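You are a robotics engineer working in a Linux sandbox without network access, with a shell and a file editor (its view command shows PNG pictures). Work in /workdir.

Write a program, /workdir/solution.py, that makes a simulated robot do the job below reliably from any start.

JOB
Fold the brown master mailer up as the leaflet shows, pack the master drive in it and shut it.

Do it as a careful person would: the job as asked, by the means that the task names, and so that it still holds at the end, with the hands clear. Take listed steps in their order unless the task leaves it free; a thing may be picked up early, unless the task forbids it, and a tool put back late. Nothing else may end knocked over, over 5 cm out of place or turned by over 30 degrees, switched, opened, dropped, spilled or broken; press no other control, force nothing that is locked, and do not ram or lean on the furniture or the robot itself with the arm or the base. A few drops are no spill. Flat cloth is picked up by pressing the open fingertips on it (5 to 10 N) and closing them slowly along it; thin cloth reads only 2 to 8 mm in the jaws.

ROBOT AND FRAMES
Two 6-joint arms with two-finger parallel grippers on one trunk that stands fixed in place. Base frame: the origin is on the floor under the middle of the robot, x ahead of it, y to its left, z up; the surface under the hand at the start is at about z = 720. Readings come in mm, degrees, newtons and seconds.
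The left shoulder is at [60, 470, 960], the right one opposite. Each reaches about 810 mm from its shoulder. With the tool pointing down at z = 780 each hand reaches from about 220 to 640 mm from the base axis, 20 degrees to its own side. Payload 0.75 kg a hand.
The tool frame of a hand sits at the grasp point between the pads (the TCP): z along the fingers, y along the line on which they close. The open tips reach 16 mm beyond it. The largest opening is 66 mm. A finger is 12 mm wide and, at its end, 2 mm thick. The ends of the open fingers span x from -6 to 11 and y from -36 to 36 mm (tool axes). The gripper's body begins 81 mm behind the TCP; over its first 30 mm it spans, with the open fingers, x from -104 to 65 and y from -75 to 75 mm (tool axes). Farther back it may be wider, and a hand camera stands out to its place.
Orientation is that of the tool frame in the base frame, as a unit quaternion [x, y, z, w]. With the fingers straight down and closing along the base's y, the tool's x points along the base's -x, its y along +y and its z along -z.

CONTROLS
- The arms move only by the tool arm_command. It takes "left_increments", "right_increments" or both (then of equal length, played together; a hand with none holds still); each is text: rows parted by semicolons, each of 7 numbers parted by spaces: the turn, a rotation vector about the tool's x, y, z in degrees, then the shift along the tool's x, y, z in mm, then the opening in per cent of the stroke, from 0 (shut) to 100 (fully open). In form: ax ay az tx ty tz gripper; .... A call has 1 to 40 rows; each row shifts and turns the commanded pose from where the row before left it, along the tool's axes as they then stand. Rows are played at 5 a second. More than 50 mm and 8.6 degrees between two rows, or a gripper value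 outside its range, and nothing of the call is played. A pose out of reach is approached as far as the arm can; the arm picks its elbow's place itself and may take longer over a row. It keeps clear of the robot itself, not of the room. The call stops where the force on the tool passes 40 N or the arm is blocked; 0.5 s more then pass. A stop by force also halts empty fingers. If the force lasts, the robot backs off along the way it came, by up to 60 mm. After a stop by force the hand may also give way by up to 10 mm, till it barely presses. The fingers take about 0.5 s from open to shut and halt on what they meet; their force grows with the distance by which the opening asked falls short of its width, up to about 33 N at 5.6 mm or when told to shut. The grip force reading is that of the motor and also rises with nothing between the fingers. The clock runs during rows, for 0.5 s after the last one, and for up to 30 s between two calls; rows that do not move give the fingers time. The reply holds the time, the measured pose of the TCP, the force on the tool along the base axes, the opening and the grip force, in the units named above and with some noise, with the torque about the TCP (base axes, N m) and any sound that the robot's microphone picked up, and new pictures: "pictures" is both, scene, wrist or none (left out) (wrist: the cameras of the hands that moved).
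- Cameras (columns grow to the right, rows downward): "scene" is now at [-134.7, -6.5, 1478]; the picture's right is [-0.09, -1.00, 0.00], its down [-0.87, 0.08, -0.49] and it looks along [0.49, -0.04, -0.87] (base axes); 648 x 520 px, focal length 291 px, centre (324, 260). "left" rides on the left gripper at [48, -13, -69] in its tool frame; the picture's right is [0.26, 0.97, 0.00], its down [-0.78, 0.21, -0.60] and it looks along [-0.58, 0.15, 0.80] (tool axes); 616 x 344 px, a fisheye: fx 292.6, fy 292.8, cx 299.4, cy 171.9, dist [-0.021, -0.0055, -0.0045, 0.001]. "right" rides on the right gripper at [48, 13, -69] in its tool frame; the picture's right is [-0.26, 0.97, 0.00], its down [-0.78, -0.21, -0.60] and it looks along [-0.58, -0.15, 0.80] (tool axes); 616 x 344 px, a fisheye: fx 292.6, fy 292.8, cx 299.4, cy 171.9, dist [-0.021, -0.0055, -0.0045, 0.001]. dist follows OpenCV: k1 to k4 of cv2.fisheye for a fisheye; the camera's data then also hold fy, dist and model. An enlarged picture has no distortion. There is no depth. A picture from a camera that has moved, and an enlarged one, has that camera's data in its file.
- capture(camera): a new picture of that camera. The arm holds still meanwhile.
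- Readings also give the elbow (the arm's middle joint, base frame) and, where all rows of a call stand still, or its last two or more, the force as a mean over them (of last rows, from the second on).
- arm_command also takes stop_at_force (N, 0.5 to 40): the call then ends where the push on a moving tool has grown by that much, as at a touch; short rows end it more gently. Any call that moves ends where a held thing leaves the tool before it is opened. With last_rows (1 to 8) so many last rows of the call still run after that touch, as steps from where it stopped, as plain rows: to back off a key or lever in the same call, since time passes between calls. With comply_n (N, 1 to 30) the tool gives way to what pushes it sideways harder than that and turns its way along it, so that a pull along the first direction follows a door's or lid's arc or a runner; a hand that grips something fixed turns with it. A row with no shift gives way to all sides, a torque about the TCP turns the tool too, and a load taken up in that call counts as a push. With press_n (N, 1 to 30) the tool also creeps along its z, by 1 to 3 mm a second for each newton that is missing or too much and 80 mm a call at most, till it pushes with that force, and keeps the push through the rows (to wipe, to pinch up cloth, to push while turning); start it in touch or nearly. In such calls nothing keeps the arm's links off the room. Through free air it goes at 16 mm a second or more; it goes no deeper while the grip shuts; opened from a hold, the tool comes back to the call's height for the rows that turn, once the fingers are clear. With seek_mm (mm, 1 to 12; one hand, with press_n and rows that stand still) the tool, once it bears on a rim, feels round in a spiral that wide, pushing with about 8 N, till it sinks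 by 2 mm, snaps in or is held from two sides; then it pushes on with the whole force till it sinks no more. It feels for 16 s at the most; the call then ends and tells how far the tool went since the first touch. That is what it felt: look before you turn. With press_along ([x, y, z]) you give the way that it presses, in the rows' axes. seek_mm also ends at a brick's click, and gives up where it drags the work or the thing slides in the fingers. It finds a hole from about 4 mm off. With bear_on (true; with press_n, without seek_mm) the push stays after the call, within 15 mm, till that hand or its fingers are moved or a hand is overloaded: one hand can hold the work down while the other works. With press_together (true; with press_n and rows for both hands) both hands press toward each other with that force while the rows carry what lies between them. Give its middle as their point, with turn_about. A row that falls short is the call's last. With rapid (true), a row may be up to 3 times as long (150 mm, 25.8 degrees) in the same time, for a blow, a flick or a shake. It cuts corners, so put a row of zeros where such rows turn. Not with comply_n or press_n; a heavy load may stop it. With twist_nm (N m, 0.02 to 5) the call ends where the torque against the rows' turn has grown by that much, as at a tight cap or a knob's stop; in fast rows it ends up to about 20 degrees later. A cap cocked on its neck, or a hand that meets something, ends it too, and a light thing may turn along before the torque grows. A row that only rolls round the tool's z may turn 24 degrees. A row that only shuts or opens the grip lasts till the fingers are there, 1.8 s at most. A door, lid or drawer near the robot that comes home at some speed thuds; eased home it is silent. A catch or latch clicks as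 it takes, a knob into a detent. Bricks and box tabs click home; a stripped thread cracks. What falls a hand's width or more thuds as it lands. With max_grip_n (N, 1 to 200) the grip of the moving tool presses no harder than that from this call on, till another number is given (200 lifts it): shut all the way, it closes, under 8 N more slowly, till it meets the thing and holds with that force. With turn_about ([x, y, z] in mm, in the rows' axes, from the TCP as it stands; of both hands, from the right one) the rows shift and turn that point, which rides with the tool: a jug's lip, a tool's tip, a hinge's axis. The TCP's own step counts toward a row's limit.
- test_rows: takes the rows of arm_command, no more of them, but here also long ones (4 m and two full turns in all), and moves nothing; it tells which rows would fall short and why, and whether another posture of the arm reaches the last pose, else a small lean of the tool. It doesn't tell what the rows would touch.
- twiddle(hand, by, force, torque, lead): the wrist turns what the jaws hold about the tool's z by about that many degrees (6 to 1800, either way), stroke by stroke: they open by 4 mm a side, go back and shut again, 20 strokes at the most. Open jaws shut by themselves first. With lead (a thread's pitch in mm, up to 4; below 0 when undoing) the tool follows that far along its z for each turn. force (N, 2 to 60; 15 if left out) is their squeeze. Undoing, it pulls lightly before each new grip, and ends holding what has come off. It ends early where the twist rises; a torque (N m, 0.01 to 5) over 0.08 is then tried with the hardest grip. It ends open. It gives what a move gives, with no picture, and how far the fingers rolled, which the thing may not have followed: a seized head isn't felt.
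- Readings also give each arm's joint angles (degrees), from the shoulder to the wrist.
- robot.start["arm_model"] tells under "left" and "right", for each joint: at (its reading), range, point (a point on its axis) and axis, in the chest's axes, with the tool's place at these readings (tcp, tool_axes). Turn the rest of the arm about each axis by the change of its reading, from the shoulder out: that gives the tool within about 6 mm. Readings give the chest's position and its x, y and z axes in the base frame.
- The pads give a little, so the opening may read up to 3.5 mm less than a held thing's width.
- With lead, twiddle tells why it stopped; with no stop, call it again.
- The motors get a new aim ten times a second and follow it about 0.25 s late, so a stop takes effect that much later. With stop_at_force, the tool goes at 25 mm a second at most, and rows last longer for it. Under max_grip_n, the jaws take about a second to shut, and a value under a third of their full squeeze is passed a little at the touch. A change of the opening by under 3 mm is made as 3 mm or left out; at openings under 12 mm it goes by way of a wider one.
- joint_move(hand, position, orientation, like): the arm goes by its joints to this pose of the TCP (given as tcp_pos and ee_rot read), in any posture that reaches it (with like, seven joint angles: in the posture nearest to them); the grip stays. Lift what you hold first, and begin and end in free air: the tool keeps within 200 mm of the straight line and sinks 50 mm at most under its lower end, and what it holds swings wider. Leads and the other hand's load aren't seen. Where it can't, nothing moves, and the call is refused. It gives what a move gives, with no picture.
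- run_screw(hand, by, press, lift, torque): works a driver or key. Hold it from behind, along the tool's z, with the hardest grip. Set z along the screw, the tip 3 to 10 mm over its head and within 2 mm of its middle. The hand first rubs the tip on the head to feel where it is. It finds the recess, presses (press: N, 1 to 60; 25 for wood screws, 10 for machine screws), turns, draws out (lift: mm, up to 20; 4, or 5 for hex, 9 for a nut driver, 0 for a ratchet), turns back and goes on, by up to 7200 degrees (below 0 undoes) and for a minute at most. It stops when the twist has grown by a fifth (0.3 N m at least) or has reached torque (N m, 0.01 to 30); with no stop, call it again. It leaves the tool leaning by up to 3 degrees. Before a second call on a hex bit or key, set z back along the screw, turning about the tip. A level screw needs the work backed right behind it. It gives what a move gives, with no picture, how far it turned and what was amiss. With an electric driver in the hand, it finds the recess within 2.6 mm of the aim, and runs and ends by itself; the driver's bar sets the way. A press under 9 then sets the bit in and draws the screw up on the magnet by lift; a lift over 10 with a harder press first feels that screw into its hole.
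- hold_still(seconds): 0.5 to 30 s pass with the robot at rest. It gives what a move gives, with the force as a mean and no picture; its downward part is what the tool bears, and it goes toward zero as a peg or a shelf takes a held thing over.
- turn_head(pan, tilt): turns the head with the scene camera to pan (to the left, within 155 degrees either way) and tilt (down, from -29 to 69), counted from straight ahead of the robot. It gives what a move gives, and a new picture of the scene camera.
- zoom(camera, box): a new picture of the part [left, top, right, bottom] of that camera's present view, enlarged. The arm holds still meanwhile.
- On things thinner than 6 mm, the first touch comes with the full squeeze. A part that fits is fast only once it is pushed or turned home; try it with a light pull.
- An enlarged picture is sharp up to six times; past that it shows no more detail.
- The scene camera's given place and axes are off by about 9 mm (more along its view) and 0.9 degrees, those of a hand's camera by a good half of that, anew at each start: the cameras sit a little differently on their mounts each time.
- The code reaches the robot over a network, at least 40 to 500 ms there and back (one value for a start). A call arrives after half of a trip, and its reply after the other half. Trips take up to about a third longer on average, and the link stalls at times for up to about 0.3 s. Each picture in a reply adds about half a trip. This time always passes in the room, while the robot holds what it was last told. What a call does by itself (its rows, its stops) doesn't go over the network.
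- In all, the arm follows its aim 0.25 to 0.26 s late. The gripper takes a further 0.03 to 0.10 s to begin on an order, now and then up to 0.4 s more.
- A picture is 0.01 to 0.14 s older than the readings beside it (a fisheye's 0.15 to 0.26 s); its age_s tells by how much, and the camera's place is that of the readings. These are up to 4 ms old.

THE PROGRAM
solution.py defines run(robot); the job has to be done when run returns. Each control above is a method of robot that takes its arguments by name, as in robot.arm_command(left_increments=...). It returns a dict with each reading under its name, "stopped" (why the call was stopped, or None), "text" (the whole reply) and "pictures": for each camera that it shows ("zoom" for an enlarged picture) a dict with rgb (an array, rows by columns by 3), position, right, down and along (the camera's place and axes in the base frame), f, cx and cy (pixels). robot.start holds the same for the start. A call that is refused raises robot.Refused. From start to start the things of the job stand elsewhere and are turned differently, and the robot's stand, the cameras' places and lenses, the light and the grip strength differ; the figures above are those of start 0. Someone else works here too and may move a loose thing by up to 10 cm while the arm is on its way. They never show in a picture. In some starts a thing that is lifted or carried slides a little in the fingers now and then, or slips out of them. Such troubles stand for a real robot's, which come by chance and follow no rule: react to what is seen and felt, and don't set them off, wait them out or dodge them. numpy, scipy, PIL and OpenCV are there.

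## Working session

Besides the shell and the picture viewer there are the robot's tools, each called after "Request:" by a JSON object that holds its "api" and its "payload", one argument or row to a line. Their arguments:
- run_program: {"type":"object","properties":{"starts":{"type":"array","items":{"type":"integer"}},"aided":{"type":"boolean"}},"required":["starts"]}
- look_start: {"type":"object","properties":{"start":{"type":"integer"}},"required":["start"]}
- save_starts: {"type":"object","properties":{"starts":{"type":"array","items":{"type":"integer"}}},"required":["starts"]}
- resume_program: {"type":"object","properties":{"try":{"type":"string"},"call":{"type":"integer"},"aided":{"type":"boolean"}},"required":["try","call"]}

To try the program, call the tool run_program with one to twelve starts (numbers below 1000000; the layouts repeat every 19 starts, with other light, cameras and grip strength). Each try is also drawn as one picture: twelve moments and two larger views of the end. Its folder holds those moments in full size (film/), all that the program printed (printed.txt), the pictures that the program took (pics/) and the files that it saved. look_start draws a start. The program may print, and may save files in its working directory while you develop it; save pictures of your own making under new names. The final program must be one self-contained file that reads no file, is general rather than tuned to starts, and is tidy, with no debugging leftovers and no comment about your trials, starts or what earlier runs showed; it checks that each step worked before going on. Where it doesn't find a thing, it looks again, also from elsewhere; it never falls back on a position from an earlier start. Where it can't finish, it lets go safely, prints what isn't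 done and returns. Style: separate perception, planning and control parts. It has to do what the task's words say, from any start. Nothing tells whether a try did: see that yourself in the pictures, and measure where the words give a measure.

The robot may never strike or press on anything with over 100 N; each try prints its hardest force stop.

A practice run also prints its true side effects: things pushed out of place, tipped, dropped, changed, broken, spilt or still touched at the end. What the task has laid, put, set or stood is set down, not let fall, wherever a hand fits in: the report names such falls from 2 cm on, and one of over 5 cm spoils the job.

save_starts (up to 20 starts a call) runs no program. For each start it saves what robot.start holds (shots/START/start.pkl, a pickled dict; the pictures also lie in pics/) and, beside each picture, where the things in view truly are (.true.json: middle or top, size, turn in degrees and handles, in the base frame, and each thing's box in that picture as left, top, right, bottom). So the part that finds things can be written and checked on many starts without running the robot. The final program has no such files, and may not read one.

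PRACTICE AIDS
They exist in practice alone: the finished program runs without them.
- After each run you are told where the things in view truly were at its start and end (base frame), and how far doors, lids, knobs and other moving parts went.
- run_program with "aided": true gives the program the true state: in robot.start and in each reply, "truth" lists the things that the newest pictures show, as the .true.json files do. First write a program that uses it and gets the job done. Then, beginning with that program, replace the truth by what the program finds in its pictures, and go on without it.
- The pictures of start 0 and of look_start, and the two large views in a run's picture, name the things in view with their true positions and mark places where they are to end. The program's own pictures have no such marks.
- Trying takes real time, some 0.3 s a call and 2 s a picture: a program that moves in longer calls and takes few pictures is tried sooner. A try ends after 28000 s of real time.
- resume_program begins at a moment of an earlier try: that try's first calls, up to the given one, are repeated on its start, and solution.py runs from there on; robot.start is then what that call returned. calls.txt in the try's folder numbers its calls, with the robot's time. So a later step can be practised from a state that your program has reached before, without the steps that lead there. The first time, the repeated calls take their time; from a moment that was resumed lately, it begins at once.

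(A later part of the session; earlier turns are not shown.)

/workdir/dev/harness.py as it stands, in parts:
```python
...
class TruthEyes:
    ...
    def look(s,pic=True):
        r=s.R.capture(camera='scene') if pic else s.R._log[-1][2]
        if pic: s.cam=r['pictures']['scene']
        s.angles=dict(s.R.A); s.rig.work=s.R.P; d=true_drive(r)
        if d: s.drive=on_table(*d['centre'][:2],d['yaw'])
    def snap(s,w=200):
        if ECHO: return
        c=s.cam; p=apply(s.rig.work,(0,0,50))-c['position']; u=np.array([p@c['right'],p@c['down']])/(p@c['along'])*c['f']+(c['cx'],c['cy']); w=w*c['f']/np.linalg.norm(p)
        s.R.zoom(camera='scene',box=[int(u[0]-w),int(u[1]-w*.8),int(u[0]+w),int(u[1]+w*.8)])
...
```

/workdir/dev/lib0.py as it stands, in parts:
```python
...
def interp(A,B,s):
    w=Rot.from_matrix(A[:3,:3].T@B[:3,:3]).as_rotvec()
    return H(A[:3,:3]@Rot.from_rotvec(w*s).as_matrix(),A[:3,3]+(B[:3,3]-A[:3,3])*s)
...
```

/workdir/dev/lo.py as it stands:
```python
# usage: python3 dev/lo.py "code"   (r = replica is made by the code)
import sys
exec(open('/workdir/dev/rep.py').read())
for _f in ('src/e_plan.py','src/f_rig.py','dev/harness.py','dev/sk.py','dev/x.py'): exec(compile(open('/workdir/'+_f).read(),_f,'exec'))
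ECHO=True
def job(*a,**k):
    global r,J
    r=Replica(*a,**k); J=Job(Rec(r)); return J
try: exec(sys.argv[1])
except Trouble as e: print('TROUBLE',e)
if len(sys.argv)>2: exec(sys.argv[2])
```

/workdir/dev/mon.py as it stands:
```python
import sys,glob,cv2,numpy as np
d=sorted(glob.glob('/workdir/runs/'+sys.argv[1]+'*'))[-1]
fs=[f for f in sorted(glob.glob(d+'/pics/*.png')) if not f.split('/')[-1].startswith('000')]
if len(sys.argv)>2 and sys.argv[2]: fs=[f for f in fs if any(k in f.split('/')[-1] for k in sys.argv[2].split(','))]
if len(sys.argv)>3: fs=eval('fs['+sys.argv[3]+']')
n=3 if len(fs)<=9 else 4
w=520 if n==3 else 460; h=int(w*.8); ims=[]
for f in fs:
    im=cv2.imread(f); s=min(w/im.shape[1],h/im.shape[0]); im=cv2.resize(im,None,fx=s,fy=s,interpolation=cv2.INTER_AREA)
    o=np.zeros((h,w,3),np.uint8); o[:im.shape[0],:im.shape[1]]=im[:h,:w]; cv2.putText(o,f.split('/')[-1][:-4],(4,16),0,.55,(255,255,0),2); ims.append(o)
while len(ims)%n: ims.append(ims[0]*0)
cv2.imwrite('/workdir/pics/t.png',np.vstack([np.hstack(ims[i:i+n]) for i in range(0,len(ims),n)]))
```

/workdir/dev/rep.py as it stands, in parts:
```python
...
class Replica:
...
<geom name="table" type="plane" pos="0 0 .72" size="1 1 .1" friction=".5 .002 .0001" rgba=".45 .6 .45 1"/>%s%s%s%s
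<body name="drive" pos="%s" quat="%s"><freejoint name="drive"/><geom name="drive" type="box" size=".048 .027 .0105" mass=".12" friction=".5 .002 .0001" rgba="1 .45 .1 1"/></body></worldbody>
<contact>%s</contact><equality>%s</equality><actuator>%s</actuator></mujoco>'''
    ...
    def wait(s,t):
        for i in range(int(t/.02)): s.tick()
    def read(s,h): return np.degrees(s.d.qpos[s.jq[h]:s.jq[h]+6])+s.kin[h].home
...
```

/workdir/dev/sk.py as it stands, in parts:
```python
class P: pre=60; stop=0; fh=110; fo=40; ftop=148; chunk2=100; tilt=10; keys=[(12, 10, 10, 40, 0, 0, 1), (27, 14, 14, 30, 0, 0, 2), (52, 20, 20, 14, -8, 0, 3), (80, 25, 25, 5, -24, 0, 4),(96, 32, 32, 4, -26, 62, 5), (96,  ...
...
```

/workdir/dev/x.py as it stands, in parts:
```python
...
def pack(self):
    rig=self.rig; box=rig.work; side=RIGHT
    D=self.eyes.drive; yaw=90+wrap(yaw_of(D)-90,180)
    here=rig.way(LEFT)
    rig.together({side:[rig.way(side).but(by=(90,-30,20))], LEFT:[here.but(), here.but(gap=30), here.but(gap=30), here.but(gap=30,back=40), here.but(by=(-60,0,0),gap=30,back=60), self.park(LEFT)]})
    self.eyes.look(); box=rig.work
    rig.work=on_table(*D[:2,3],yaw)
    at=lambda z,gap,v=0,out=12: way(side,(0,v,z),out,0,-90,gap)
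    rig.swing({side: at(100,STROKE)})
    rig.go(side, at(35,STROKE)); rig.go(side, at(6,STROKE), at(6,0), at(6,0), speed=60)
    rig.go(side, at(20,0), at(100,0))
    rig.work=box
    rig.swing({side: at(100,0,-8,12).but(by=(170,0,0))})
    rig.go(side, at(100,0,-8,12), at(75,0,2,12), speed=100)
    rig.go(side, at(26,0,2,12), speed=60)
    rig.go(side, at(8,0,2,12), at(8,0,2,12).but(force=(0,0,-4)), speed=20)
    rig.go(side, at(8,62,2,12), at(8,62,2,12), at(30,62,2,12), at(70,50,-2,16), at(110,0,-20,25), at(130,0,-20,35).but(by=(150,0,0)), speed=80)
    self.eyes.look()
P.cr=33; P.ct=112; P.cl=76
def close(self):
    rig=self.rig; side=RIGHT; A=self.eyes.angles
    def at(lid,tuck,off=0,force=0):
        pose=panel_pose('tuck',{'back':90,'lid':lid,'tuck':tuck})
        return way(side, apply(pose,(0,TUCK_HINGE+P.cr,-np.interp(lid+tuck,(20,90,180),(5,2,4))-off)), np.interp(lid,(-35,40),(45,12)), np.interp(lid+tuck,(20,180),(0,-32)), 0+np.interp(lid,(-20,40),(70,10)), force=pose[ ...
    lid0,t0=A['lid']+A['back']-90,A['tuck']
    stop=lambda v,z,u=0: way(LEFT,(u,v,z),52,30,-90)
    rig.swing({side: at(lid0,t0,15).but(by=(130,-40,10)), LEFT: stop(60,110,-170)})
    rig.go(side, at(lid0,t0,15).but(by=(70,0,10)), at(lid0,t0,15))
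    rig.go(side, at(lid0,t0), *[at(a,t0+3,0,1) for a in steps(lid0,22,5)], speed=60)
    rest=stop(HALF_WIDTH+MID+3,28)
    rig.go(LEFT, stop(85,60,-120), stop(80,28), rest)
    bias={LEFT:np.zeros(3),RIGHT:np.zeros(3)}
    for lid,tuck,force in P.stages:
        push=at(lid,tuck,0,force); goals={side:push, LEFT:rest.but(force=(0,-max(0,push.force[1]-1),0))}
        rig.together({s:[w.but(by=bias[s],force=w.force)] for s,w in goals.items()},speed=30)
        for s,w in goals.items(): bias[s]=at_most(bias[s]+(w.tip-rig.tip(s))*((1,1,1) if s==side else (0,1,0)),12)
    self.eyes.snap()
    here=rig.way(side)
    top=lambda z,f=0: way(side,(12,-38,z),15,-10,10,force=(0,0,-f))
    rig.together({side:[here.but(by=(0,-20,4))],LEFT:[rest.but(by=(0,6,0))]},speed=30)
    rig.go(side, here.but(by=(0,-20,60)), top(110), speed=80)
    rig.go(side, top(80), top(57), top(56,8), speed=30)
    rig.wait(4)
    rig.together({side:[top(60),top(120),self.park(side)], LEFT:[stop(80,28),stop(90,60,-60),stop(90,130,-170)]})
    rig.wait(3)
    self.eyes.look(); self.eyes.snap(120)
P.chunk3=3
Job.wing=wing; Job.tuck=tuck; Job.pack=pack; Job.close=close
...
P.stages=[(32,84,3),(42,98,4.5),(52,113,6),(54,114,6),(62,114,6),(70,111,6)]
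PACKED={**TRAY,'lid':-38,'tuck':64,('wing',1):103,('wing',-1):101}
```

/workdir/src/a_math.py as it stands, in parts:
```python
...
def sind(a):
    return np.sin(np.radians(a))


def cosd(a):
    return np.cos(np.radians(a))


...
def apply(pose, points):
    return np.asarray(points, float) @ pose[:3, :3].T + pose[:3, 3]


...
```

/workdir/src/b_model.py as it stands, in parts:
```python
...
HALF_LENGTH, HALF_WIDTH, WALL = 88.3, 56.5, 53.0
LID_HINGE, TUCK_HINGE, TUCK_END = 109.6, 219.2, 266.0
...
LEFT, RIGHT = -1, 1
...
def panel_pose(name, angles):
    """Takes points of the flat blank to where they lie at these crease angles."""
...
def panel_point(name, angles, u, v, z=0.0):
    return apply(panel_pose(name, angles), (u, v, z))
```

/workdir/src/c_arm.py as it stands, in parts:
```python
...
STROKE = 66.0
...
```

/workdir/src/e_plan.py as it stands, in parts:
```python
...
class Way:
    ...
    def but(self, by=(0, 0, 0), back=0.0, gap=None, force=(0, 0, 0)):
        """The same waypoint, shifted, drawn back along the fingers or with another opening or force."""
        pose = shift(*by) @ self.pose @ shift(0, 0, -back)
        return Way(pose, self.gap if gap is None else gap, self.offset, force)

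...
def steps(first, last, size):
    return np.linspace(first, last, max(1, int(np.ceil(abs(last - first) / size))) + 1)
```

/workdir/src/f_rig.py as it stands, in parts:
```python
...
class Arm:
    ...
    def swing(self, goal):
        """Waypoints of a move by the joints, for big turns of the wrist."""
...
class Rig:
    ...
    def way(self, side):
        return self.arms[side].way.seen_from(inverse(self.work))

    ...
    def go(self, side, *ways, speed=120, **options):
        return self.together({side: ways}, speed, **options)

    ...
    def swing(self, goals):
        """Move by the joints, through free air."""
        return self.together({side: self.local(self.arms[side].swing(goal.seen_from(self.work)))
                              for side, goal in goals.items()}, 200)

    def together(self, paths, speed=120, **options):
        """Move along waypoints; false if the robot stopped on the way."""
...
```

Request:
{"api": "resume_program", "payload": {
  "try": "031_start12",
  "call": 74,
  "aided": true
}}

```text
start 12: the program ran to its end; ended at 488 s after 80 calls; force stops 0; side effects: none; picture: runs/034_start12/film.png
truly, at the start (base frame, mm): brown master mailer middle [315.0, 104.0, 721.0], turned -88.0 degrees; master drive middle [510.0, -174.0, 730.0], turned -57.0 degrees; brown master mailer inside top [319.0, 104.0, 723.0], turned -88.0 degrees; brown master mailer right inner wall middle [322.0, -70.0, 721.0], turned to 0.0 degrees (shut 90.0, open 0.0); brown master mailer right wall top middle [321.0, -41.0, 721.0], turned to 0.0 degrees (shut 90.0, open 0.0); brown master mailer right outer wall middle [320.0, -11.0, 721.0], turned to -0.0 degrees (shut 90.0, open 0.0); brown master mailer left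 back ear middle [392.0, 217.0, 721.0], turned to 0.0 degrees (shut 90.0, open 0.0); brown master mailer left outer wall middle [310.0, 219.0, 721.0], turned to -0.0 degrees (shut 90.0, open 0.0); brown master mailer back wall middle [398.0, 107.0, 721.0], turned to -0.0 degrees (shut 90.0, open 0.0); brown master mailer left wall top middle [309.0, 249.0, 721.0], turned to 0.0 degrees (shut 90.0, open 0.0); brown master mailer right back ear middle [401.0, -2.0, 721.0], turned to 0.0 degrees (shut 90.0, open 0.0); brown master mailer right front ear middle [238.0, -9.0, 721.0], turned to -0.0 degrees (shut 90.0, open 0.0); brown master mailer left lid wing middle [477.0, 207.0, 721.0], turned to 0.0 degrees (shut 90.0, open 0.0); brown master mailer left inner wall middle [308.0, 278.0, 721.0], turned to 0.0 degrees (shut 90.0, open 0.0); brown master mailer lid middle [479.0, 110.0, 721.0], turned to -0.0 degrees (shut 90.0, open 0.0); brown master mailer left front ear middle [229.0, 210.0, 721.0], turned to -0.0 degrees (shut 90.0, open 0.0)
truly, at the end (base frame, mm): brown master mailer middle [365.0, 22.0, 721.0], turned -93.0 degrees; master drive middle [368.0, 29.0, 733.0], turned 87.0 degrees; brown master mailer inside top [369.0, 22.0, 723.0], turned -93.0 degrees; brown master mailer right lid wing middle [423.0, -55.0, 833.0], turned to 99.1 degrees (shut 90.0, open 0.0); brown master mailer right wall top middle [360.0, -63.0, 775.0], turned to 79.8 degrees (shut 90.0, open 0.0); brown master mailer left lid wing middle [432.0, 92.0, 833.0], turned to 100.1 degrees (shut 90.0, open 0.0); brown master mailer right outer wall middle [360.0, -66.0, 748.0], turned to 89.6 degrees (shut 90.0, open 0.0); brown master mailer right inner wall middle [360.0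, -59.0, 750.0], turned to 99.3 degrees (shut 90.0, open 0.0); brown master mailer right back ear middle [392.0, -65.0, 746.0], turned to 89.5 degrees (shut 90.0, open 0.0); brown master mailer right front ear middle [328.0, -61.0, 747.0], turned to 89.5 degrees (shut 90.0, open 0.0); brown master mailer left wall top middle [370.0, 107.0, 775.0], turned to 79.4 degrees (shut 90.0, open 0.0); brown master mailer left back ear middle [402.0, 105.0, 746.0], turned to 89.5 degrees (shut 90.0, open 0.0); brown master mailer left outer wall middle [370.0, 110.0, 748.0], turned to 89.6 degrees (shut 90.0, open 0.0); brown master mailer left inner wall middle [370.0, 103.0, 750.0], turned to 99.7 degrees (shut 90.0, open 0.0); brown master mailer lid middle [444.0, 17.0, 824.0], turned to -25.1 degrees (shut 90.0, open 0.0); brown master mailer tuck flap middle [451.0, 17.0, 891.0], turned to 67.0 degrees (shut 90.0, open 0.0)
truly, parts that move: brown master mailer right inner wall turns from 90 (shut) to 0 (open) degrees: 0 at the start, 0 to 99.9 on the way, 99.3 at the end; brown master mailer right wall top turns from 90 (shut) to 0 (open) degrees: 0 at the start, 0 to 80.5 on the way, 79.8 at the end; brown master mailer right outer wall turns from 90 (shut) to 0 (open) degrees: -0 at the start, -0 to 90.5 on the way, 89.6 at the end; brown master mailer left back ear turns from 90 (shut) to 0 (open) degrees: 0 at the start, 0 to 90 on the way, 89.5 at the end; brown master mailer left outer wall turns from 90 (shut) to 0 (open) degrees: -0 at the start, -0 to 90.5 on the way, 89.6 at the end; brown master mailer back wall turns from 90 (shut) to 0 (open) degrees: -0 at the start, -0 to 90.6 on the way, 90.5 at the end; brown master mailer left wall top turns from 90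 (shut) to 0 (open) degrees: 0 at the start, 0 to 81.5 on the way, 79.4 at the end; brown master mailer right back ear turns from 90 (shut) to 0 (open) degrees: 0 at the start, 0 to 90 on the way, 89.5 at the end
```

```bash
cd /workdir; sed -n '75,$p' runs/034_start12/out.txt | cut -c1-190; python3 dev/mon.py 034 zoom
```

```text
63 211 ear |r 116 87 23 e 1 1 -3 F -3 2 -2 o0 
!! differs 64
64 216 ear B=67 rbe=168 |r 56 49 27 e 4 10 1 F -3 2 -2 o0 
65 219 ear (393 107 -95) rbe=88 |r 107 14 69 e 1 2 -1 F 3 -2 4 o0 
66 0 capt 
67 222 straighten (392 107 -95) |r 94 119 88 e -2 -3 -1 F -3 3 -1 o0 
68 224 straighten (393 107 -95) B=91 |r 96 65 110 e 0 1 -0 F 3 -4 2 o0 
69 226 straighten B=88 |r 170 96 106 e 1 4 1 F 3 -3 2 o0 
70 228 side_wall |r 210 -8 10 e 1 0 1 F -1 1 -1 o0 
71 230 side_wall (394 111 -96 t10) lo=6 lt=2 li=2 |l -42 -61 43 e 0 0 -2 F -1 -3 2 o2 
72 232 side_wall |r 185 -6 9 e 2 1 -0 F -2 2 -2 o0 
!! differs 73
73 234 side_wall (395 109 -96) lo=1 ro=14 rt=8 ri=7 |l -39 -59 32 e -1 1 -2 F 3 1 -8 o2 |r 181 -5 13 e 3 2 -3 F -2 -1 3 o0 
74 242 side_wall (394 107 -96) B=86 rfe=89 ro=87 rt=72 ri=77 |r 65 -9 28 e 8 0 -11 F 8 0 2 o47 
75 245 roll_in (377 42 -91) ri=68 |l -39 -59 33 e -1 1 -1 F 2 2 -1 o2 |r 63 -6 36 e 5 1 -3 F 4 -2 0 o46 
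76 247 roll_in (377 41 -91) |l -38 -59 32 e 0 1 -2 F 2 1 -6 o2 
77 250 roll_in (373 38 -92) ro=89 rt=76 ri=94 |r 88 -3 31 e -1 -1 -1 F 6 -2 1 o13 
78 253 roll_in (376 39 -90) rbe=90 ro=90 rt=80 ri=100 F=87 |r 90 -2 33 e 0 6 3 F -6 1 -3 o11 heard: click, click
79 256 roll_in |r 78 -32 83 e 0 1 -0 F 0 1 3 o30 
80 0 capt 
81 260 let_go |l -89 -69 113 e 1 -1 -1 F -2 -3 2 o36 
82 264 grab |l -188 -30 130 e 2 0 -0 F -1 -3 2 o0 |r 90 -66 110 e 0 0 0 F 3 -3 2 o39 
83 268 grab (380 41 -91) B=88 lid=-2 F=89 |r 43 -60 31 e 1 0 -3 F 0 0 -5 o2 
84 270 side_wall |l -209 -9 8 e 0 -1 -1 F 0 1 -1 o0 
85 272 side_wall (383 32 -91 t9) |r 42 -62 44 e 1 1 -1 F 5 -3 4 o2 
86 274 side_wall (384 31 -92 t9) |l -189 -15 9 e 0 0 -0 F 2 2 -2 o0 
87 276 side_wall (383 37 -92) lo=16 lt=10 li=9 |l -182 -15 13 e -1 -1 -3 F 0 -2 3 o0 |r 43 -60 31 e 4 3 -3 F -5 2 -6 o2 
88 284 side_wall (382 39 -92) lbe=89 lfe=89 lo=82 lt=37 li=94 |l -53 -15 41 e 6 -4 2 F -4 1 -9 o46 
89 288 roll_in (377 43 -92) lo=90 lt=77 li=103 |l -81 -12 32 e 8 -5 -0 F -5 -1 0 o9 
90 290 roll_in (379 43 -92) lt=82 li=99 |l -83 -10 32 e 6 -1 2 F 1 2 -1 o11 heard: click, click
91 292 roll_in (378 44 -91) |l -74 -31 82 e 1 1 -1 F 0 0 3 o30 
92 0 capt 
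93 299 wing lid=-4 |l -153 65 177 e 2 1 1 F -1 -1 2 o66 
94 303 wing lid=-2 lw=-3 |l -98 60 122 e 1 -1 -1 F 1 2 -1 o2 
95 310 wing (377 44 -91) lid=-4 lw=101 |l -69 42 127 e 1 1 3 F 3 2 -2 o2 
96 312 hold 
97 318 wing B=90 lw=55 |l -120 60 123 e 1 -2 0 F -1 -1 -2 o66 
98 323 wing (384 37 -95) lid=-0 lw=172 |l -72 55 121 e -9 5 -2 F 6 3 1 o3 
99 326 hold 
100 330 wing (383 38 -94) lid=-2 lw=100 |l -138 48 140 e 1 -1 -1 F -3 -3 2 o66 
101 0 capt 
102 333 grab_side |l -151 -40 149 e -1 -1 -1 F -1 -3 1 o40 
103 338 grab_side (382 39 -93) |l -79 -4 37 e 5 -1 -0 F 0 2 -2 o9 
104 341 let_go (382 40 -94) |r 94 -69 115 e -1 2 1 F 4 -2 1 o36 
105 347 grab_side li=100 |r 192 -25 131 e -1 4 1 F 3 -2 2 o0 
106 348 grab_side (375 42 -90) lt=80 |l -80 -4 37 e 1 0 -0 F 2 1 -8 o8 
107 0 capt 
108 356 wing |r 156 63 175 e 1 3 -0 F -2 3 1 o64 
109 359 wing (376 42 -90) lid=-4 |r 98 61 123 e -1 3 -0 F -5 5 -4 o2 
110 366 wing (375 42 -90) rw=104 |r 76 49 130 e 6 10 6 F -7 2 -6 o2 
111 368 hold 
112 374 wing rw=57 |r 122 61 122 e 0 1 -1 F -2 3 -1 o66 
113 379 wing (376 42 -90) rw=172 |r 54 62 121 e 1 4 -2 F -1 0 -5 o7 
114 382 hold 
115 386 wing rw=100 |r 131 60 140 e 0 2 -1 F 3 -3 2 o66 
116 0 capt 
117 388 tuck |r 115 75 238 e 0 3 0 F -2 5 1 o66 
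118 392 tuck |r 30 70 179 e 0 2 -4 F 1 -2 -4 o2 
119 396 tuck B=87 lid=-74 tuck=116 |r 28 155 93 e -1 2 5 F 1 0 -9 o2 
120 401 hold 
121 0 zoom 
122 405 tuck (375 42 -90) B=89 lid=-43 tuck=67 |r 55 106 200 e 0 0 -1 F 4 -4 0 o40 
123 0 capt 
124 410 pack |l -190 -29 130 e 0 1 0 F 0 4 -1 o0 |r 145 77 221 e 0 0 0 F 2 -3 0 o40 
125 0 capt 
126 414 pack |r 216 138 100 e 0 3 -0 F -3 5 1 o66 
127 415 pack |r 218 137 33 e 2 2 -2 F 0 0 -2 o66 
128 418 pack |r 217 138 5 e 1 3 -1 F -3 3 -2 o50 
129 420 pack |r 216 137 98 e 1 1 -2 F 1 0 3 o50 
130 428 pack |r 171 -7 97 e 1 1 -3 F 4 -4 2 o50 
131 431 pack |r 1 3 73 e 1 1 -2 F -5 3 -0 o50 
132 433 pack |r 2 1 23 e 2 -1 -3 F 1 0 -1 o50 
133 435 pack |r 0 3 8 e -1 2 -0 F -3 1 -8 o50 
134 440 pack (377 42 -90) |r 149 -21 131 e 0 2 1 F 2 -3 2 o0 
135 0 capt 
136 448 close |l -168 59 109 e 2 -1 -1 F 0 3 -1 o0 |r 129 100 183 e -1 2 -0 F -1 2 -0 o0 
137 450 close |r 0 138 171 e 1 0 -2 F -4 7 -1 o0 
138 455 close (377 42 -89) B=91 lid=-22 |r 2 -19 153 e 2 -1 -6 F 0 1 -0 o0 
139 458 close (368 28 -92) |l -16 68 25 e 0 -1 -3 F -2 -4 3 o0 
140 460 close (367 28 -92) |l -16 68 26 e 0 -2 -2 F -3 -5 4 o0 |r -6 -19 130 e 7 5 -7 F -1 0 -1 o0 
141 461 close (366 26 -92) |l -17 67 25 e 2 -6 -3 F 2 3 -2 o0 |r -13 -23 117 e 8 14 -4 F -4 1 0 o0 
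142 463 close (365 23 -93) |l -17 66 24 e 6 -12 -4 F 3 4 -2 o0 |r -10 -20 90 e 12 22 -4 F -2 0 -1 o0 
143 464 close (365 22 -93) lid=-23 |l -16 68 24 e 9 -15 -4 F 3 4 -1 o0 |r -11 -21 88 e 12 23 -2 F 1 0 -2 o0 
144 466 close |l -16 68 24 e 9 -15 -4 F 3 3 -1 o0 |r -13 -24 74 e 10 24 -0 F 1 0 -1 o0 
145 467 close |l -16 69 24 e 9 -15 -4 F 1 4 -2 o0 |r -12 -28 60 e 9 23 1 F 2 0 -0 o0 
146 0 zoom 
147 469 close |l -23 76 26 e 2 -2 -2 F -3 -5 3 o0 |r -20 -70 62 e 0 2 -1 F 5 -2 2 o0 
148 472 close |r -4 -23 109 e 1 4 -1 F -5 2 -0 o0 
149 475 close lid=-25 |r 5 -27 40 e 11 -1 -16 F 1 0 -1 o0 
150 480 hold 
151 484 close |l -197 89 127 e -1 0 -3 F -1 -4 3 o0 |r 172 -4 128 e 1 3 -2 F 3 -3 2 o0 
152 487 hold 
153 0 capt 
154 0 zoom 
```

View /workdir/pics/t.png

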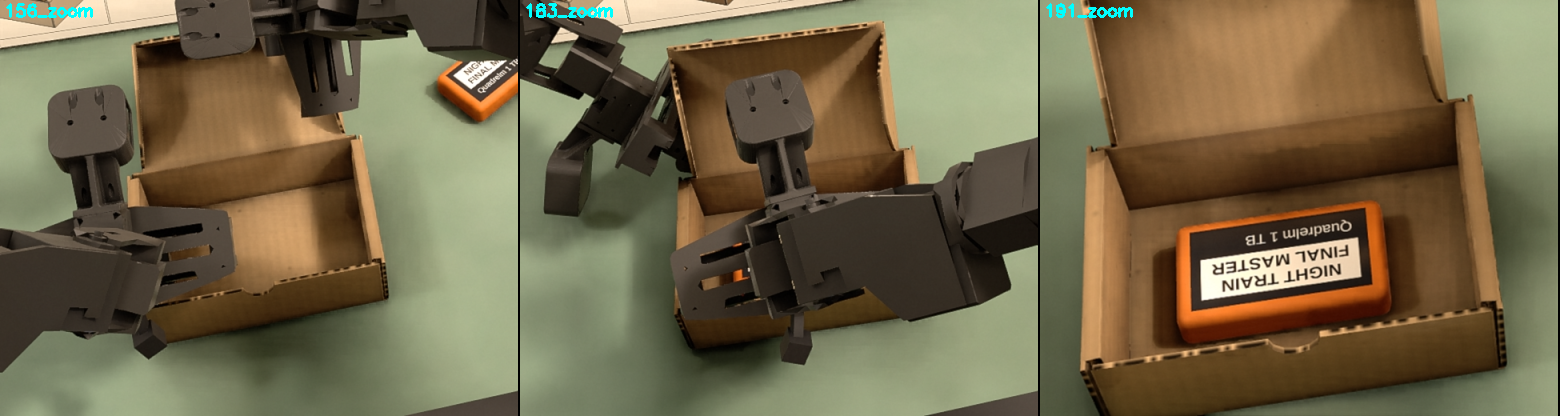

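```bash
cd /workdir; python3 - <<'E'
s=open('dev/x.py').read()
a=s.index("def close(self"); b=s.index("P.chunk3=3")
s=s[:a]+'''def lower_lid(self):
    rig=self.rig; side=RIGHT; A=self.eyes.angles; lid0=A['lid']+A['back']-90
    def at(lid,u=10,off=0):
        corner=panel_point('lid',{'back':90,'lid':lid},u,TUCK_HINGE,-off)
        down=np.interp(lid,(-40,0,30),(16,22,30))
        lean=max(lid,0)
        tip=corner+down*np.array([0,sind(lean),-cosd(lean)])+np.interp(lid,(-10,30),(12,4))*np.array([0,cosd(lean),sind(lean)])
        return way(side,tip,np.interp(lid,(0,60),(50,30)),0,90)
    rig.swing({side: at(-10,170)})
    rig.go(side, at(lid0,140,10), at(lid0,10,10))
    path=[at(a) for a in steps(lid0,70,6)]
    for i in range(0,len(path),P.chunk3): rig.go(side,*path[i:i+P.chunk3],speed=70)
    rig.wait(3)
    rig.go(side, at(55), at(35), at(35,40,40), at(35,170,40), speed=90)
    self.eyes.look(); self.eyes.snap(150)
P.s1=47; P.cout=22
def shut(self):
    rig=self.rig; side=RIGHT; A=self.eyes.angles; lid0=A['lid']+A['back']-90; t0=A['tuck']
    def at(lid,tuck,press=0,push=0):
        angles={'back':90,'lid':lid,'tuck':tuck}
        rear=panel_point('lid',angles,0,TUCK_HINGE-P.s1); front=panel_point('tuck',angles,0,TUCK_HINGE+P.cr)
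        span=rear-front
        return way(side,(rear+front)/2,P.cout,-np.degrees(np.arctan2(span[2],span[1])),90,min(STROKE,np.linalg.norm(span)-1)).but(back=2,force=(0,push,-press))
    first=at(lid0,t0)
    rig.swing({side: first.but(by=(60,0,0),back=40)})
    rig.go(side, first.but(back=20))
    path=[first, at(lid0+4,t0+6,2), at(52,90,3), at(55,P.ct,3,2), at(55,P.ct,3,2), at(63,P.ct,3,2), at(71,P.ct-2,3,2)]
    for i in range(0,len(path),P.chunk4): rig.go(side,*path[i:i+P.chunk4],speed=25)
    self.eyes.snap(150)
    def top(lid,back,press,up=0):
        return way(side,panel_point('lid',{'back':90,'lid':lid},0,TUCK_HINGE-P.s1,-2-up),P.cout,back,90,STROKE,(0,1),(0,0,-press))
    path=[top(72,-16,4),top(80,-5,6),top(90,0,10)]
    for i in range(0,len(path),P.chunk4): rig.go(side,*path[i:i+P.chunk4],speed=25)
    rig.wait(4)
    rig.go(side, top(90,0,0,5), speed=20)
    rig.go(side, top(90,0,0,70), top(90,0,0,90).but(by=(170,0,0)))
    rig.wait(5)
    self.eyes.look(); self.eyes.snap(120)
def close(self):
    lower_lid(self); shut(self)
P.chunk4=1
'''+s[b:]
s=s.replace("'lid':-38,'tuck':64","'lid':-38,'tuck':66")
open('dev/x.py','w').write(s)
E
sed -i 's/\.048 \.027 \.0105" mass=".12"/.048 .027 .0105" mass=".09"/' dev/rep.py
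time python3 dev/lo.py "job(12,pose=(376,40,-90),drive=(378,40,-90),ang=PACKED,err=1); r.d.qpos[-5]+=.0035; J.eyes.look(); J.rig.swing({s:J.park(s) for s in HAND}); J.close()" "print(len(r.film)); r.sheet([min(k,len(r.film)-1) for k in [6,8,10,13,18,20,22,24,26,28,29,33]],4,eye=(-400,-60,150),at=(0,20,90))" | tail -n +3
```

```text
3 3 capt 
4 6 <module> |l -190 -30 130 e 0 0 0 F 0 0 0 o-1 |r 190 -30 130 e 0 0 0 F 0 0 0 o-1 
5 10 lower_lid |r 170 89 142 e 0 0 -0 F 0 0 0 o-1 
6 13 lower_lid (370 47 -86) lid=-40 |r 28 151 119 e 2 2 1 F 0 0 -1 o-1 R.f+/lid:1
7 14 lower_lid (362 51 -88) lid=-30 |r 27 133 134 e 2 2 0 F 0 0 0 o-1 
8 16 lower_lid (342 59 -92) |r 26 123 143 e 2 3 1 F 0 0 -1 o-1 R.f+/tuck:1
9 17 lower_lid (318 69 -98) |r 24 117 141 e 1 4 2 F 0 -1 -0 o-1 R.f+/tuck:6
10 18 lower_lid (295 82 -105) lid=-33 |r 23 122 133 e 0 8 5 F 0 -2 -2 o-1 
11 20 lower_lid (264 98 -110) lid=-44 |r 23 139 118 e -1 7 4 F 0 -2 -3 o-1 
12 21 lower_lid lid=-49 tuck=68 |r 25 147 111 e -4 30 16 F 1 -7 -7 o-1 
13 22 lower_lid lid=-51 tuck=72 |r 25 150 107 e -6 36 20 F 3 -9 -8 o-1 
14 25 hold (264 98 -111) 
15 28 lower_lid (263 99 -110) lid=-43 |r 160 230 146 e 0 0 0 F 0 0 0 o-1 
16 28 capt 
17 35 shut (256 118 -104) B=86 lid=-47 tuck=70 |r 89 77 142 e 1 4 0 F 0 -1 -0 o66 R.d405/tuck:11 R.rail/platform:1
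TROUBLE the right hand cannot reach [344.  67. 857.] [ 82.  75.  29. -75.  93.  16.]
18
real	0m10.364s
user	0m9.359s
sys	0m0.288s
```

```bash
cd /workdir; python3 - <<'E'
s=open('dev/x.py').read()
a=s.index("def lower_lid(self"); b=s.index("P.s1=47")
s=s[:a]+'''P.r1=26
def lower_lid(self):
    rig=self.rig; side=RIGHT; A=self.eyes.angles; lid0,t0=A['lid']+A['back']-90,A['tuck']
    def at(lid,off=0,force=0):
        pose=panel_pose('tuck',{'back':90,'lid':lid,'tuck':t0+4})
        slope=lid+t0
        return way(side, apply(pose,(0,TUCK_HINGE+P.r1,-np.interp(slope,(20,70),(6,3))-off)), np.interp(lid,(-35,40),(45,25)), np.interp(slope,(20,140),(4,-10)), 90, force=pose[:3,2]*force)
    rig.swing({side: at(lid0,15).but(by=(130,-40,10))})
    rig.go(side, at(lid0,15).but(by=(70,0,10)), at(lid0,15))
    path=[at(a,0,1) for a in steps(lid0,68,6)]
    for i in range(0,len(path),2):
        rig.go(side,*path[i:i+2],speed=60)
        if i in (4,8): self.eyes.snap(200)
    rig.wait(3)
    rig.go(side, at(55), at(38), at(38,25), at(38,35).but(by=(170,0,0)), speed=90)
    self.eyes.look(); self.eyes.snap(150)
'''+s[b:]
open('dev/x.py','w').write(s)
E
time python3 dev/lo.py "job(12,pose=(376,40,-90),drive=(378,40,-90),ang=PACKED,err=1); r.d.qpos[-5]+=.0035; J.eyes.look(); J.rig.swing({s:J.park(s) for s in HAND}); J.close()" "print(len(r.film)); r.sheet([min(k,len(r.film)-1) for k in [6,8,10,13,18,20,22,24,26,28,29,33]],4,eye=(-400,-60,150),at=(0,20,90))" | tail -n +3
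```

```text
3 3 capt 
4 6 <module> |l -190 -30 130 e 0 0 0 F 0 0 0 o-1 |r 190 -30 130 e 0 0 0 F 0 0 0 o-1 
5 10 lower_lid |r 130 89 185 e 0 0 -0 F 0 0 0 o-1 
6 12 lower_lid |r -1 127 175 e -1 -2 -0 F 0 0 0 o-1 
7 13 lower_lid lid=-33 tuck=69 |r -1 102 171 e -1 -2 -1 F 0 0 -0 o-1 R.f+/tuck:1
8 15 lower_lid (372 39 -91) lid=-24 |r -1 83 178 e 1 0 -1 F 0 -1 -0 o-1 
9 16 lower_lid (355 40 -92) lid=-20 |r -1 74 179 e 1 1 -1 F 0 -1 -0 o-1 
10 18 lower_lid (353 40 -92) lid=-11 tuck=75 |r -1 52 178 e 0 2 2 F 0 -1 -2 o-1 
11 19 lower_lid lid=0 tuck=82 |r -1 29 172 e 0 3 5 F 0 0 -3 o-1 
12 21 lower_lid (352 40 -92) lid=12 tuck=89 |r -1 5 160 e -2 1 6 F -2 1 -5 o-1 R.f-/tuck:5
13 22 lower_lid (354 41 -92) lid=28 tuck=94 |r -2 -20 142 e -4 -5 5 F -2 3 -5 o-1 
14 24 lower_lid (361 42 -92) lid=45 tuck=86 |r -2 -44 119 e -5 -6 4 F 0 2 -3 o-1 
15 25 lower_lid (368 40 -92) lid=58 tuck=82 |r -1 -58 94 e -3 -4 2 F 0 2 -2 o-1 
16 26 lower_lid (370 40 -91) lid=63 |r -1 -63 81 e -3 -3 2 F 0 1 -2 o-1 
17 29 hold (372 40 -91) 
18 34 lower_lid (376 40 -91) lid=33 tuck=73 |r 171 -46 171 e 0 0 0 F 0 0 0 o-1 
19 34 capt 
20 36 shut |r 74 12 158 e 0 0 -0 F 0 0 0 o66 
21 38 shut |r 7 2 141 e -1 -1 -0 F 0 0 0 o66 
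22 39 shut |r 1 -7 125 e -1 -1 1 F -1 1 -1 o66 R.f+/tuck:2
23 40 shut (377 41 -91) lid=40 tuck=76 |r 0 -15 117 e -1 -4 -1 F 0 1 -1 o63 
24 42 shut (378 41 -91) lid=55 tuck=83 |r 1 -28 95 e -1 -5 -2 F 0 1 -2 o59 R.f-/lid:1
25 43 shut (392 38 -91) lid=61 tuck=88 |r 1 -34 89 e 1 1 -1 F 0 2 -2 o48 R.f-/lid:5
26 44 shut (393 38 -91) |r 1 -34 89 e 1 1 -1 F 0 2 -2 o48 
27 45 shut (395 38 -91) lid=68 tuck=83 |r 1 -40 78 e 2 1 -1 F 0 2 -2 o48 
28 47 shut (397 38 -91) lid=74 tuck=81 |r 1 -43 68 e 2 3 -0 F 0 2 -3 o49 
29 49 shut (390 38 -91) tuck=73 |r 2 -14 75 e 3 2 -2 F -1 1 -3 o66 
30 50 shut (386 39 -91) lid=83 tuck=69 |r 1 -15 65 e 2 -2 -4 F -1 2 -6 o66 
31 51 shut (377 45 -91) lid=86 tuck=54 |r 1 -15 62 e -3 -9 3 F -8 8 -21 o65 R.f-/lid:20
32 55 hold (365 52 -91) tuck=48 
33 57 shut (377 46 -91) lid=81 tuck=59 |r 2 -11 67 e -4 -4 4 F 0 2 -2 o66 
34 59 shut (375 45 -91) lid=49 tuck=62 |r 175 -4 148 e 0 0 0 F 0 0 0 o66 R.f+/tuck:1
35 64 hold 
36 64 capt 
37
real	0m20.800s
user	0m20.324s
sys	0m0.158s
```

```bash
cd /workdir; python3 - <<'E'
s=open('dev/x.py').read()
s=s.replace('''    first=at(lid0,t0)
    rig.swing({side: first.but(by=(60,0,0),back=40)})
''','''    stop=lambda v,z,u=0: way(LEFT,(u,HALF_WIDTH+v,z),42,30,90)
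    rig.swing({LEFT: stop(15,90,-170)})
    rig.go(LEFT, stop(25,70,-100), stop(25,30), stop(22,8))
    rig.go(LEFT, stop(-2,7), stop(-2,2), stop(-2,2).but(force=(0,0,-14)), speed=25)
    self.eyes.look(False)
    first=at(lid0,t0)
    rig.swing({side: first.but(by=(60,0,0),back=40)})
''')
s=s.replace("at(52,90,3), at(55,P.ct,3,2), at(55,P.ct,3,2), at(63,P.ct,3,2), at(71,P.ct-2,3,2)]","at(50,90,3,2), at(54,P.ct,3,5), at(54,P.ct,3,5), at(62,P.ct,3,5), at(70,P.ct-2,3,5)]").replace("P.ct=112","P.ct=116")
s=s.replace("    rig.go(side, top(90,0,0,70), top(90,0,0,90).but(by=(170,0,0)))\n","    here=rig.way(LEFT)\n    rig.together({side:[top(90,0,0,70), top(90,0,0,90).but(by=(170,0,0))], LEFT:[here.but(),here.but(by=(0,15,10)),here.but(by=(0,20,80)),here.but(by=(-170,0,110))]})\n")
open('dev/x.py','w').write(s)
E
sed -i 's/\.048 \.027 \.0105" mass=".09"/.048 .027 .0105" mass=".12"/' dev/rep.py
time python3 dev/lo.py "job(12,pose=(376,40,-90),drive=(378,40,-90),ang=PACKED,err=1); r.d.qpos[-5]+=.0035; J.eyes.look(); J.rig.swing({s:J.park(s) for s in HAND}); J.close()" "print(len(r.film)); r.sheet([min(k,len(r.film)-1) for k in [6,9,12,16,22,25,26,27,28,31,33,38]],4,eye=(400,-120,170),at=(0,20,90))" | tail -n +7
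```

```text
7 13 lower_lid lid=-33 tuck=69 |r -1 102 171 e -1 -3 -1 F 0 0 -0 o-1 R.f+/tuck:1
8 15 lower_lid (374 39 -91) lid=-23 |r -1 81 178 e 1 1 -1 F 0 -1 -0 o-1 
9 16 lower_lid (372 38 -92) lid=-13 |r -2 59 180 e 2 3 0 F 0 -1 -1 o-1 
10 18 lower_lid lid=-1 |r -2 34 177 e 1 3 1 F 0 -1 -1 o-1 
11 19 lower_lid lid=12 tuck=72 |r -2 9 169 e 0 2 1 F 0 0 -2 o-1 
12 21 lower_lid lid=24 |r -2 -15 155 e -1 0 2 F 0 0 -2 o-1 R.f-/tuck:1
13 22 lower_lid lid=36 |r -2 -35 138 e -1 -1 2 F 0 -1 -1 o-1 
14 24 lower_lid lid=48 tuck=75 |r -2 -50 117 e -2 -2 2 F 0 0 -1 o-1 
15 25 lower_lid lid=59 |r -2 -61 94 e -2 -3 2 F 0 0 -2 o-1 
16 26 lower_lid lid=65 tuck=77 |r -2 -65 81 e -2 -3 2 F 0 2 -2 o-1 
17 29 hold (373 38 -92) 
18 34 lower_lid (376 38 -92) lid=34 tuck=73 |r 169 -44 171 e 0 0 0 F 0 0 0 o-1 
19 34 capt 
20 37 shut |l -170 72 90 e 0 0 -0 F 0 0 0 o-1 
TROUBLE the left hand cannot reach [455.  36. 728.] [ 32.  70.  45.  49.  74. -67.]
21
real	0m8.765s
user	0m8.302s
sys	0m0.166s
```

```bash
cd /workdir; ls; ls src dev; wc -l src/* dev/*.py; cat dev/mk.sh
```

```text
__pycache__
dev
pics
runs
shots
solution.py
src
start0
dev:
an1.py
an2.py
an3.py
an4.py
an5.py
an6.py
an7.py
an8.py
ctl.py
e1.py
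e10.py
e11.py
e12.py
e13.py
e2.py
e3.py
e4.py
e5.py
e6.py
e7.py
e8.py
e9.py
fit0.py
geo.py
harness.py
he_004_start12.pkl
he_004_start5.pkl
kin.py
lay.py
lib0.py
lo.py
mk.sh
mon.py
plat.py
rect.py
rep.py
sh.sh
sk.py
tab.py
x.py

src:
a_math.py
b_model.py
c_arm.py
e_plan.py
f_rig.py
    83 src/a_math.py
    66 src/b_model.py
    59 src/c_arm.py
    56 src/e_plan.py
   140 src/f_rig.py
    21 dev/an1.py
    16 dev/an2.py
    24 dev/an3.py
    22 dev/an4.py
    31 dev/an5.py
    39 dev/an6.py
    26 dev/an7.py
    12 dev/an8.py
   111 dev/ctl.py
    23 dev/e1.py
    33 dev/e10.py
    38 dev/e11.py
     9 dev/e12.py
    39 dev/e13.py
    23 dev/e2.py
    44 dev/e3.py
    24 dev/e4.py
    24 dev/e5.py
    37 dev/e6.py
    37 dev/e7.py
    22 dev/e8.py
    29 dev/e9.py
    70 dev/fit0.py
    38 dev/geo.py
    81 dev/harness.py
    29 dev/kin.py
    18 dev/lay.py
    55 dev/lib0.py
    11 dev/lo.py
    12 dev/mon.py
    21 dev/plat.py
    17 dev/rect.py
   155 dev/rep.py
   205 dev/sk.py
    10 dev/tab.py
   142 dev/x.py
  1952 total
#!/bin/bash
# mk.sh "body of main" [try call]
cd /workdir
{ cat src/a_math.py src/b_model.py src/c_arm.py src/e_plan.py src/f_rig.py dev/harness.py dev/sk.py dev/x.py
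echo; echo "def main(R):"; echo "    J=Job(R); $1"
[ -n "$2" ] && echo "RESUME=('$2',$3)"; } > solution.py
python3 -m py_compile solution.py
```

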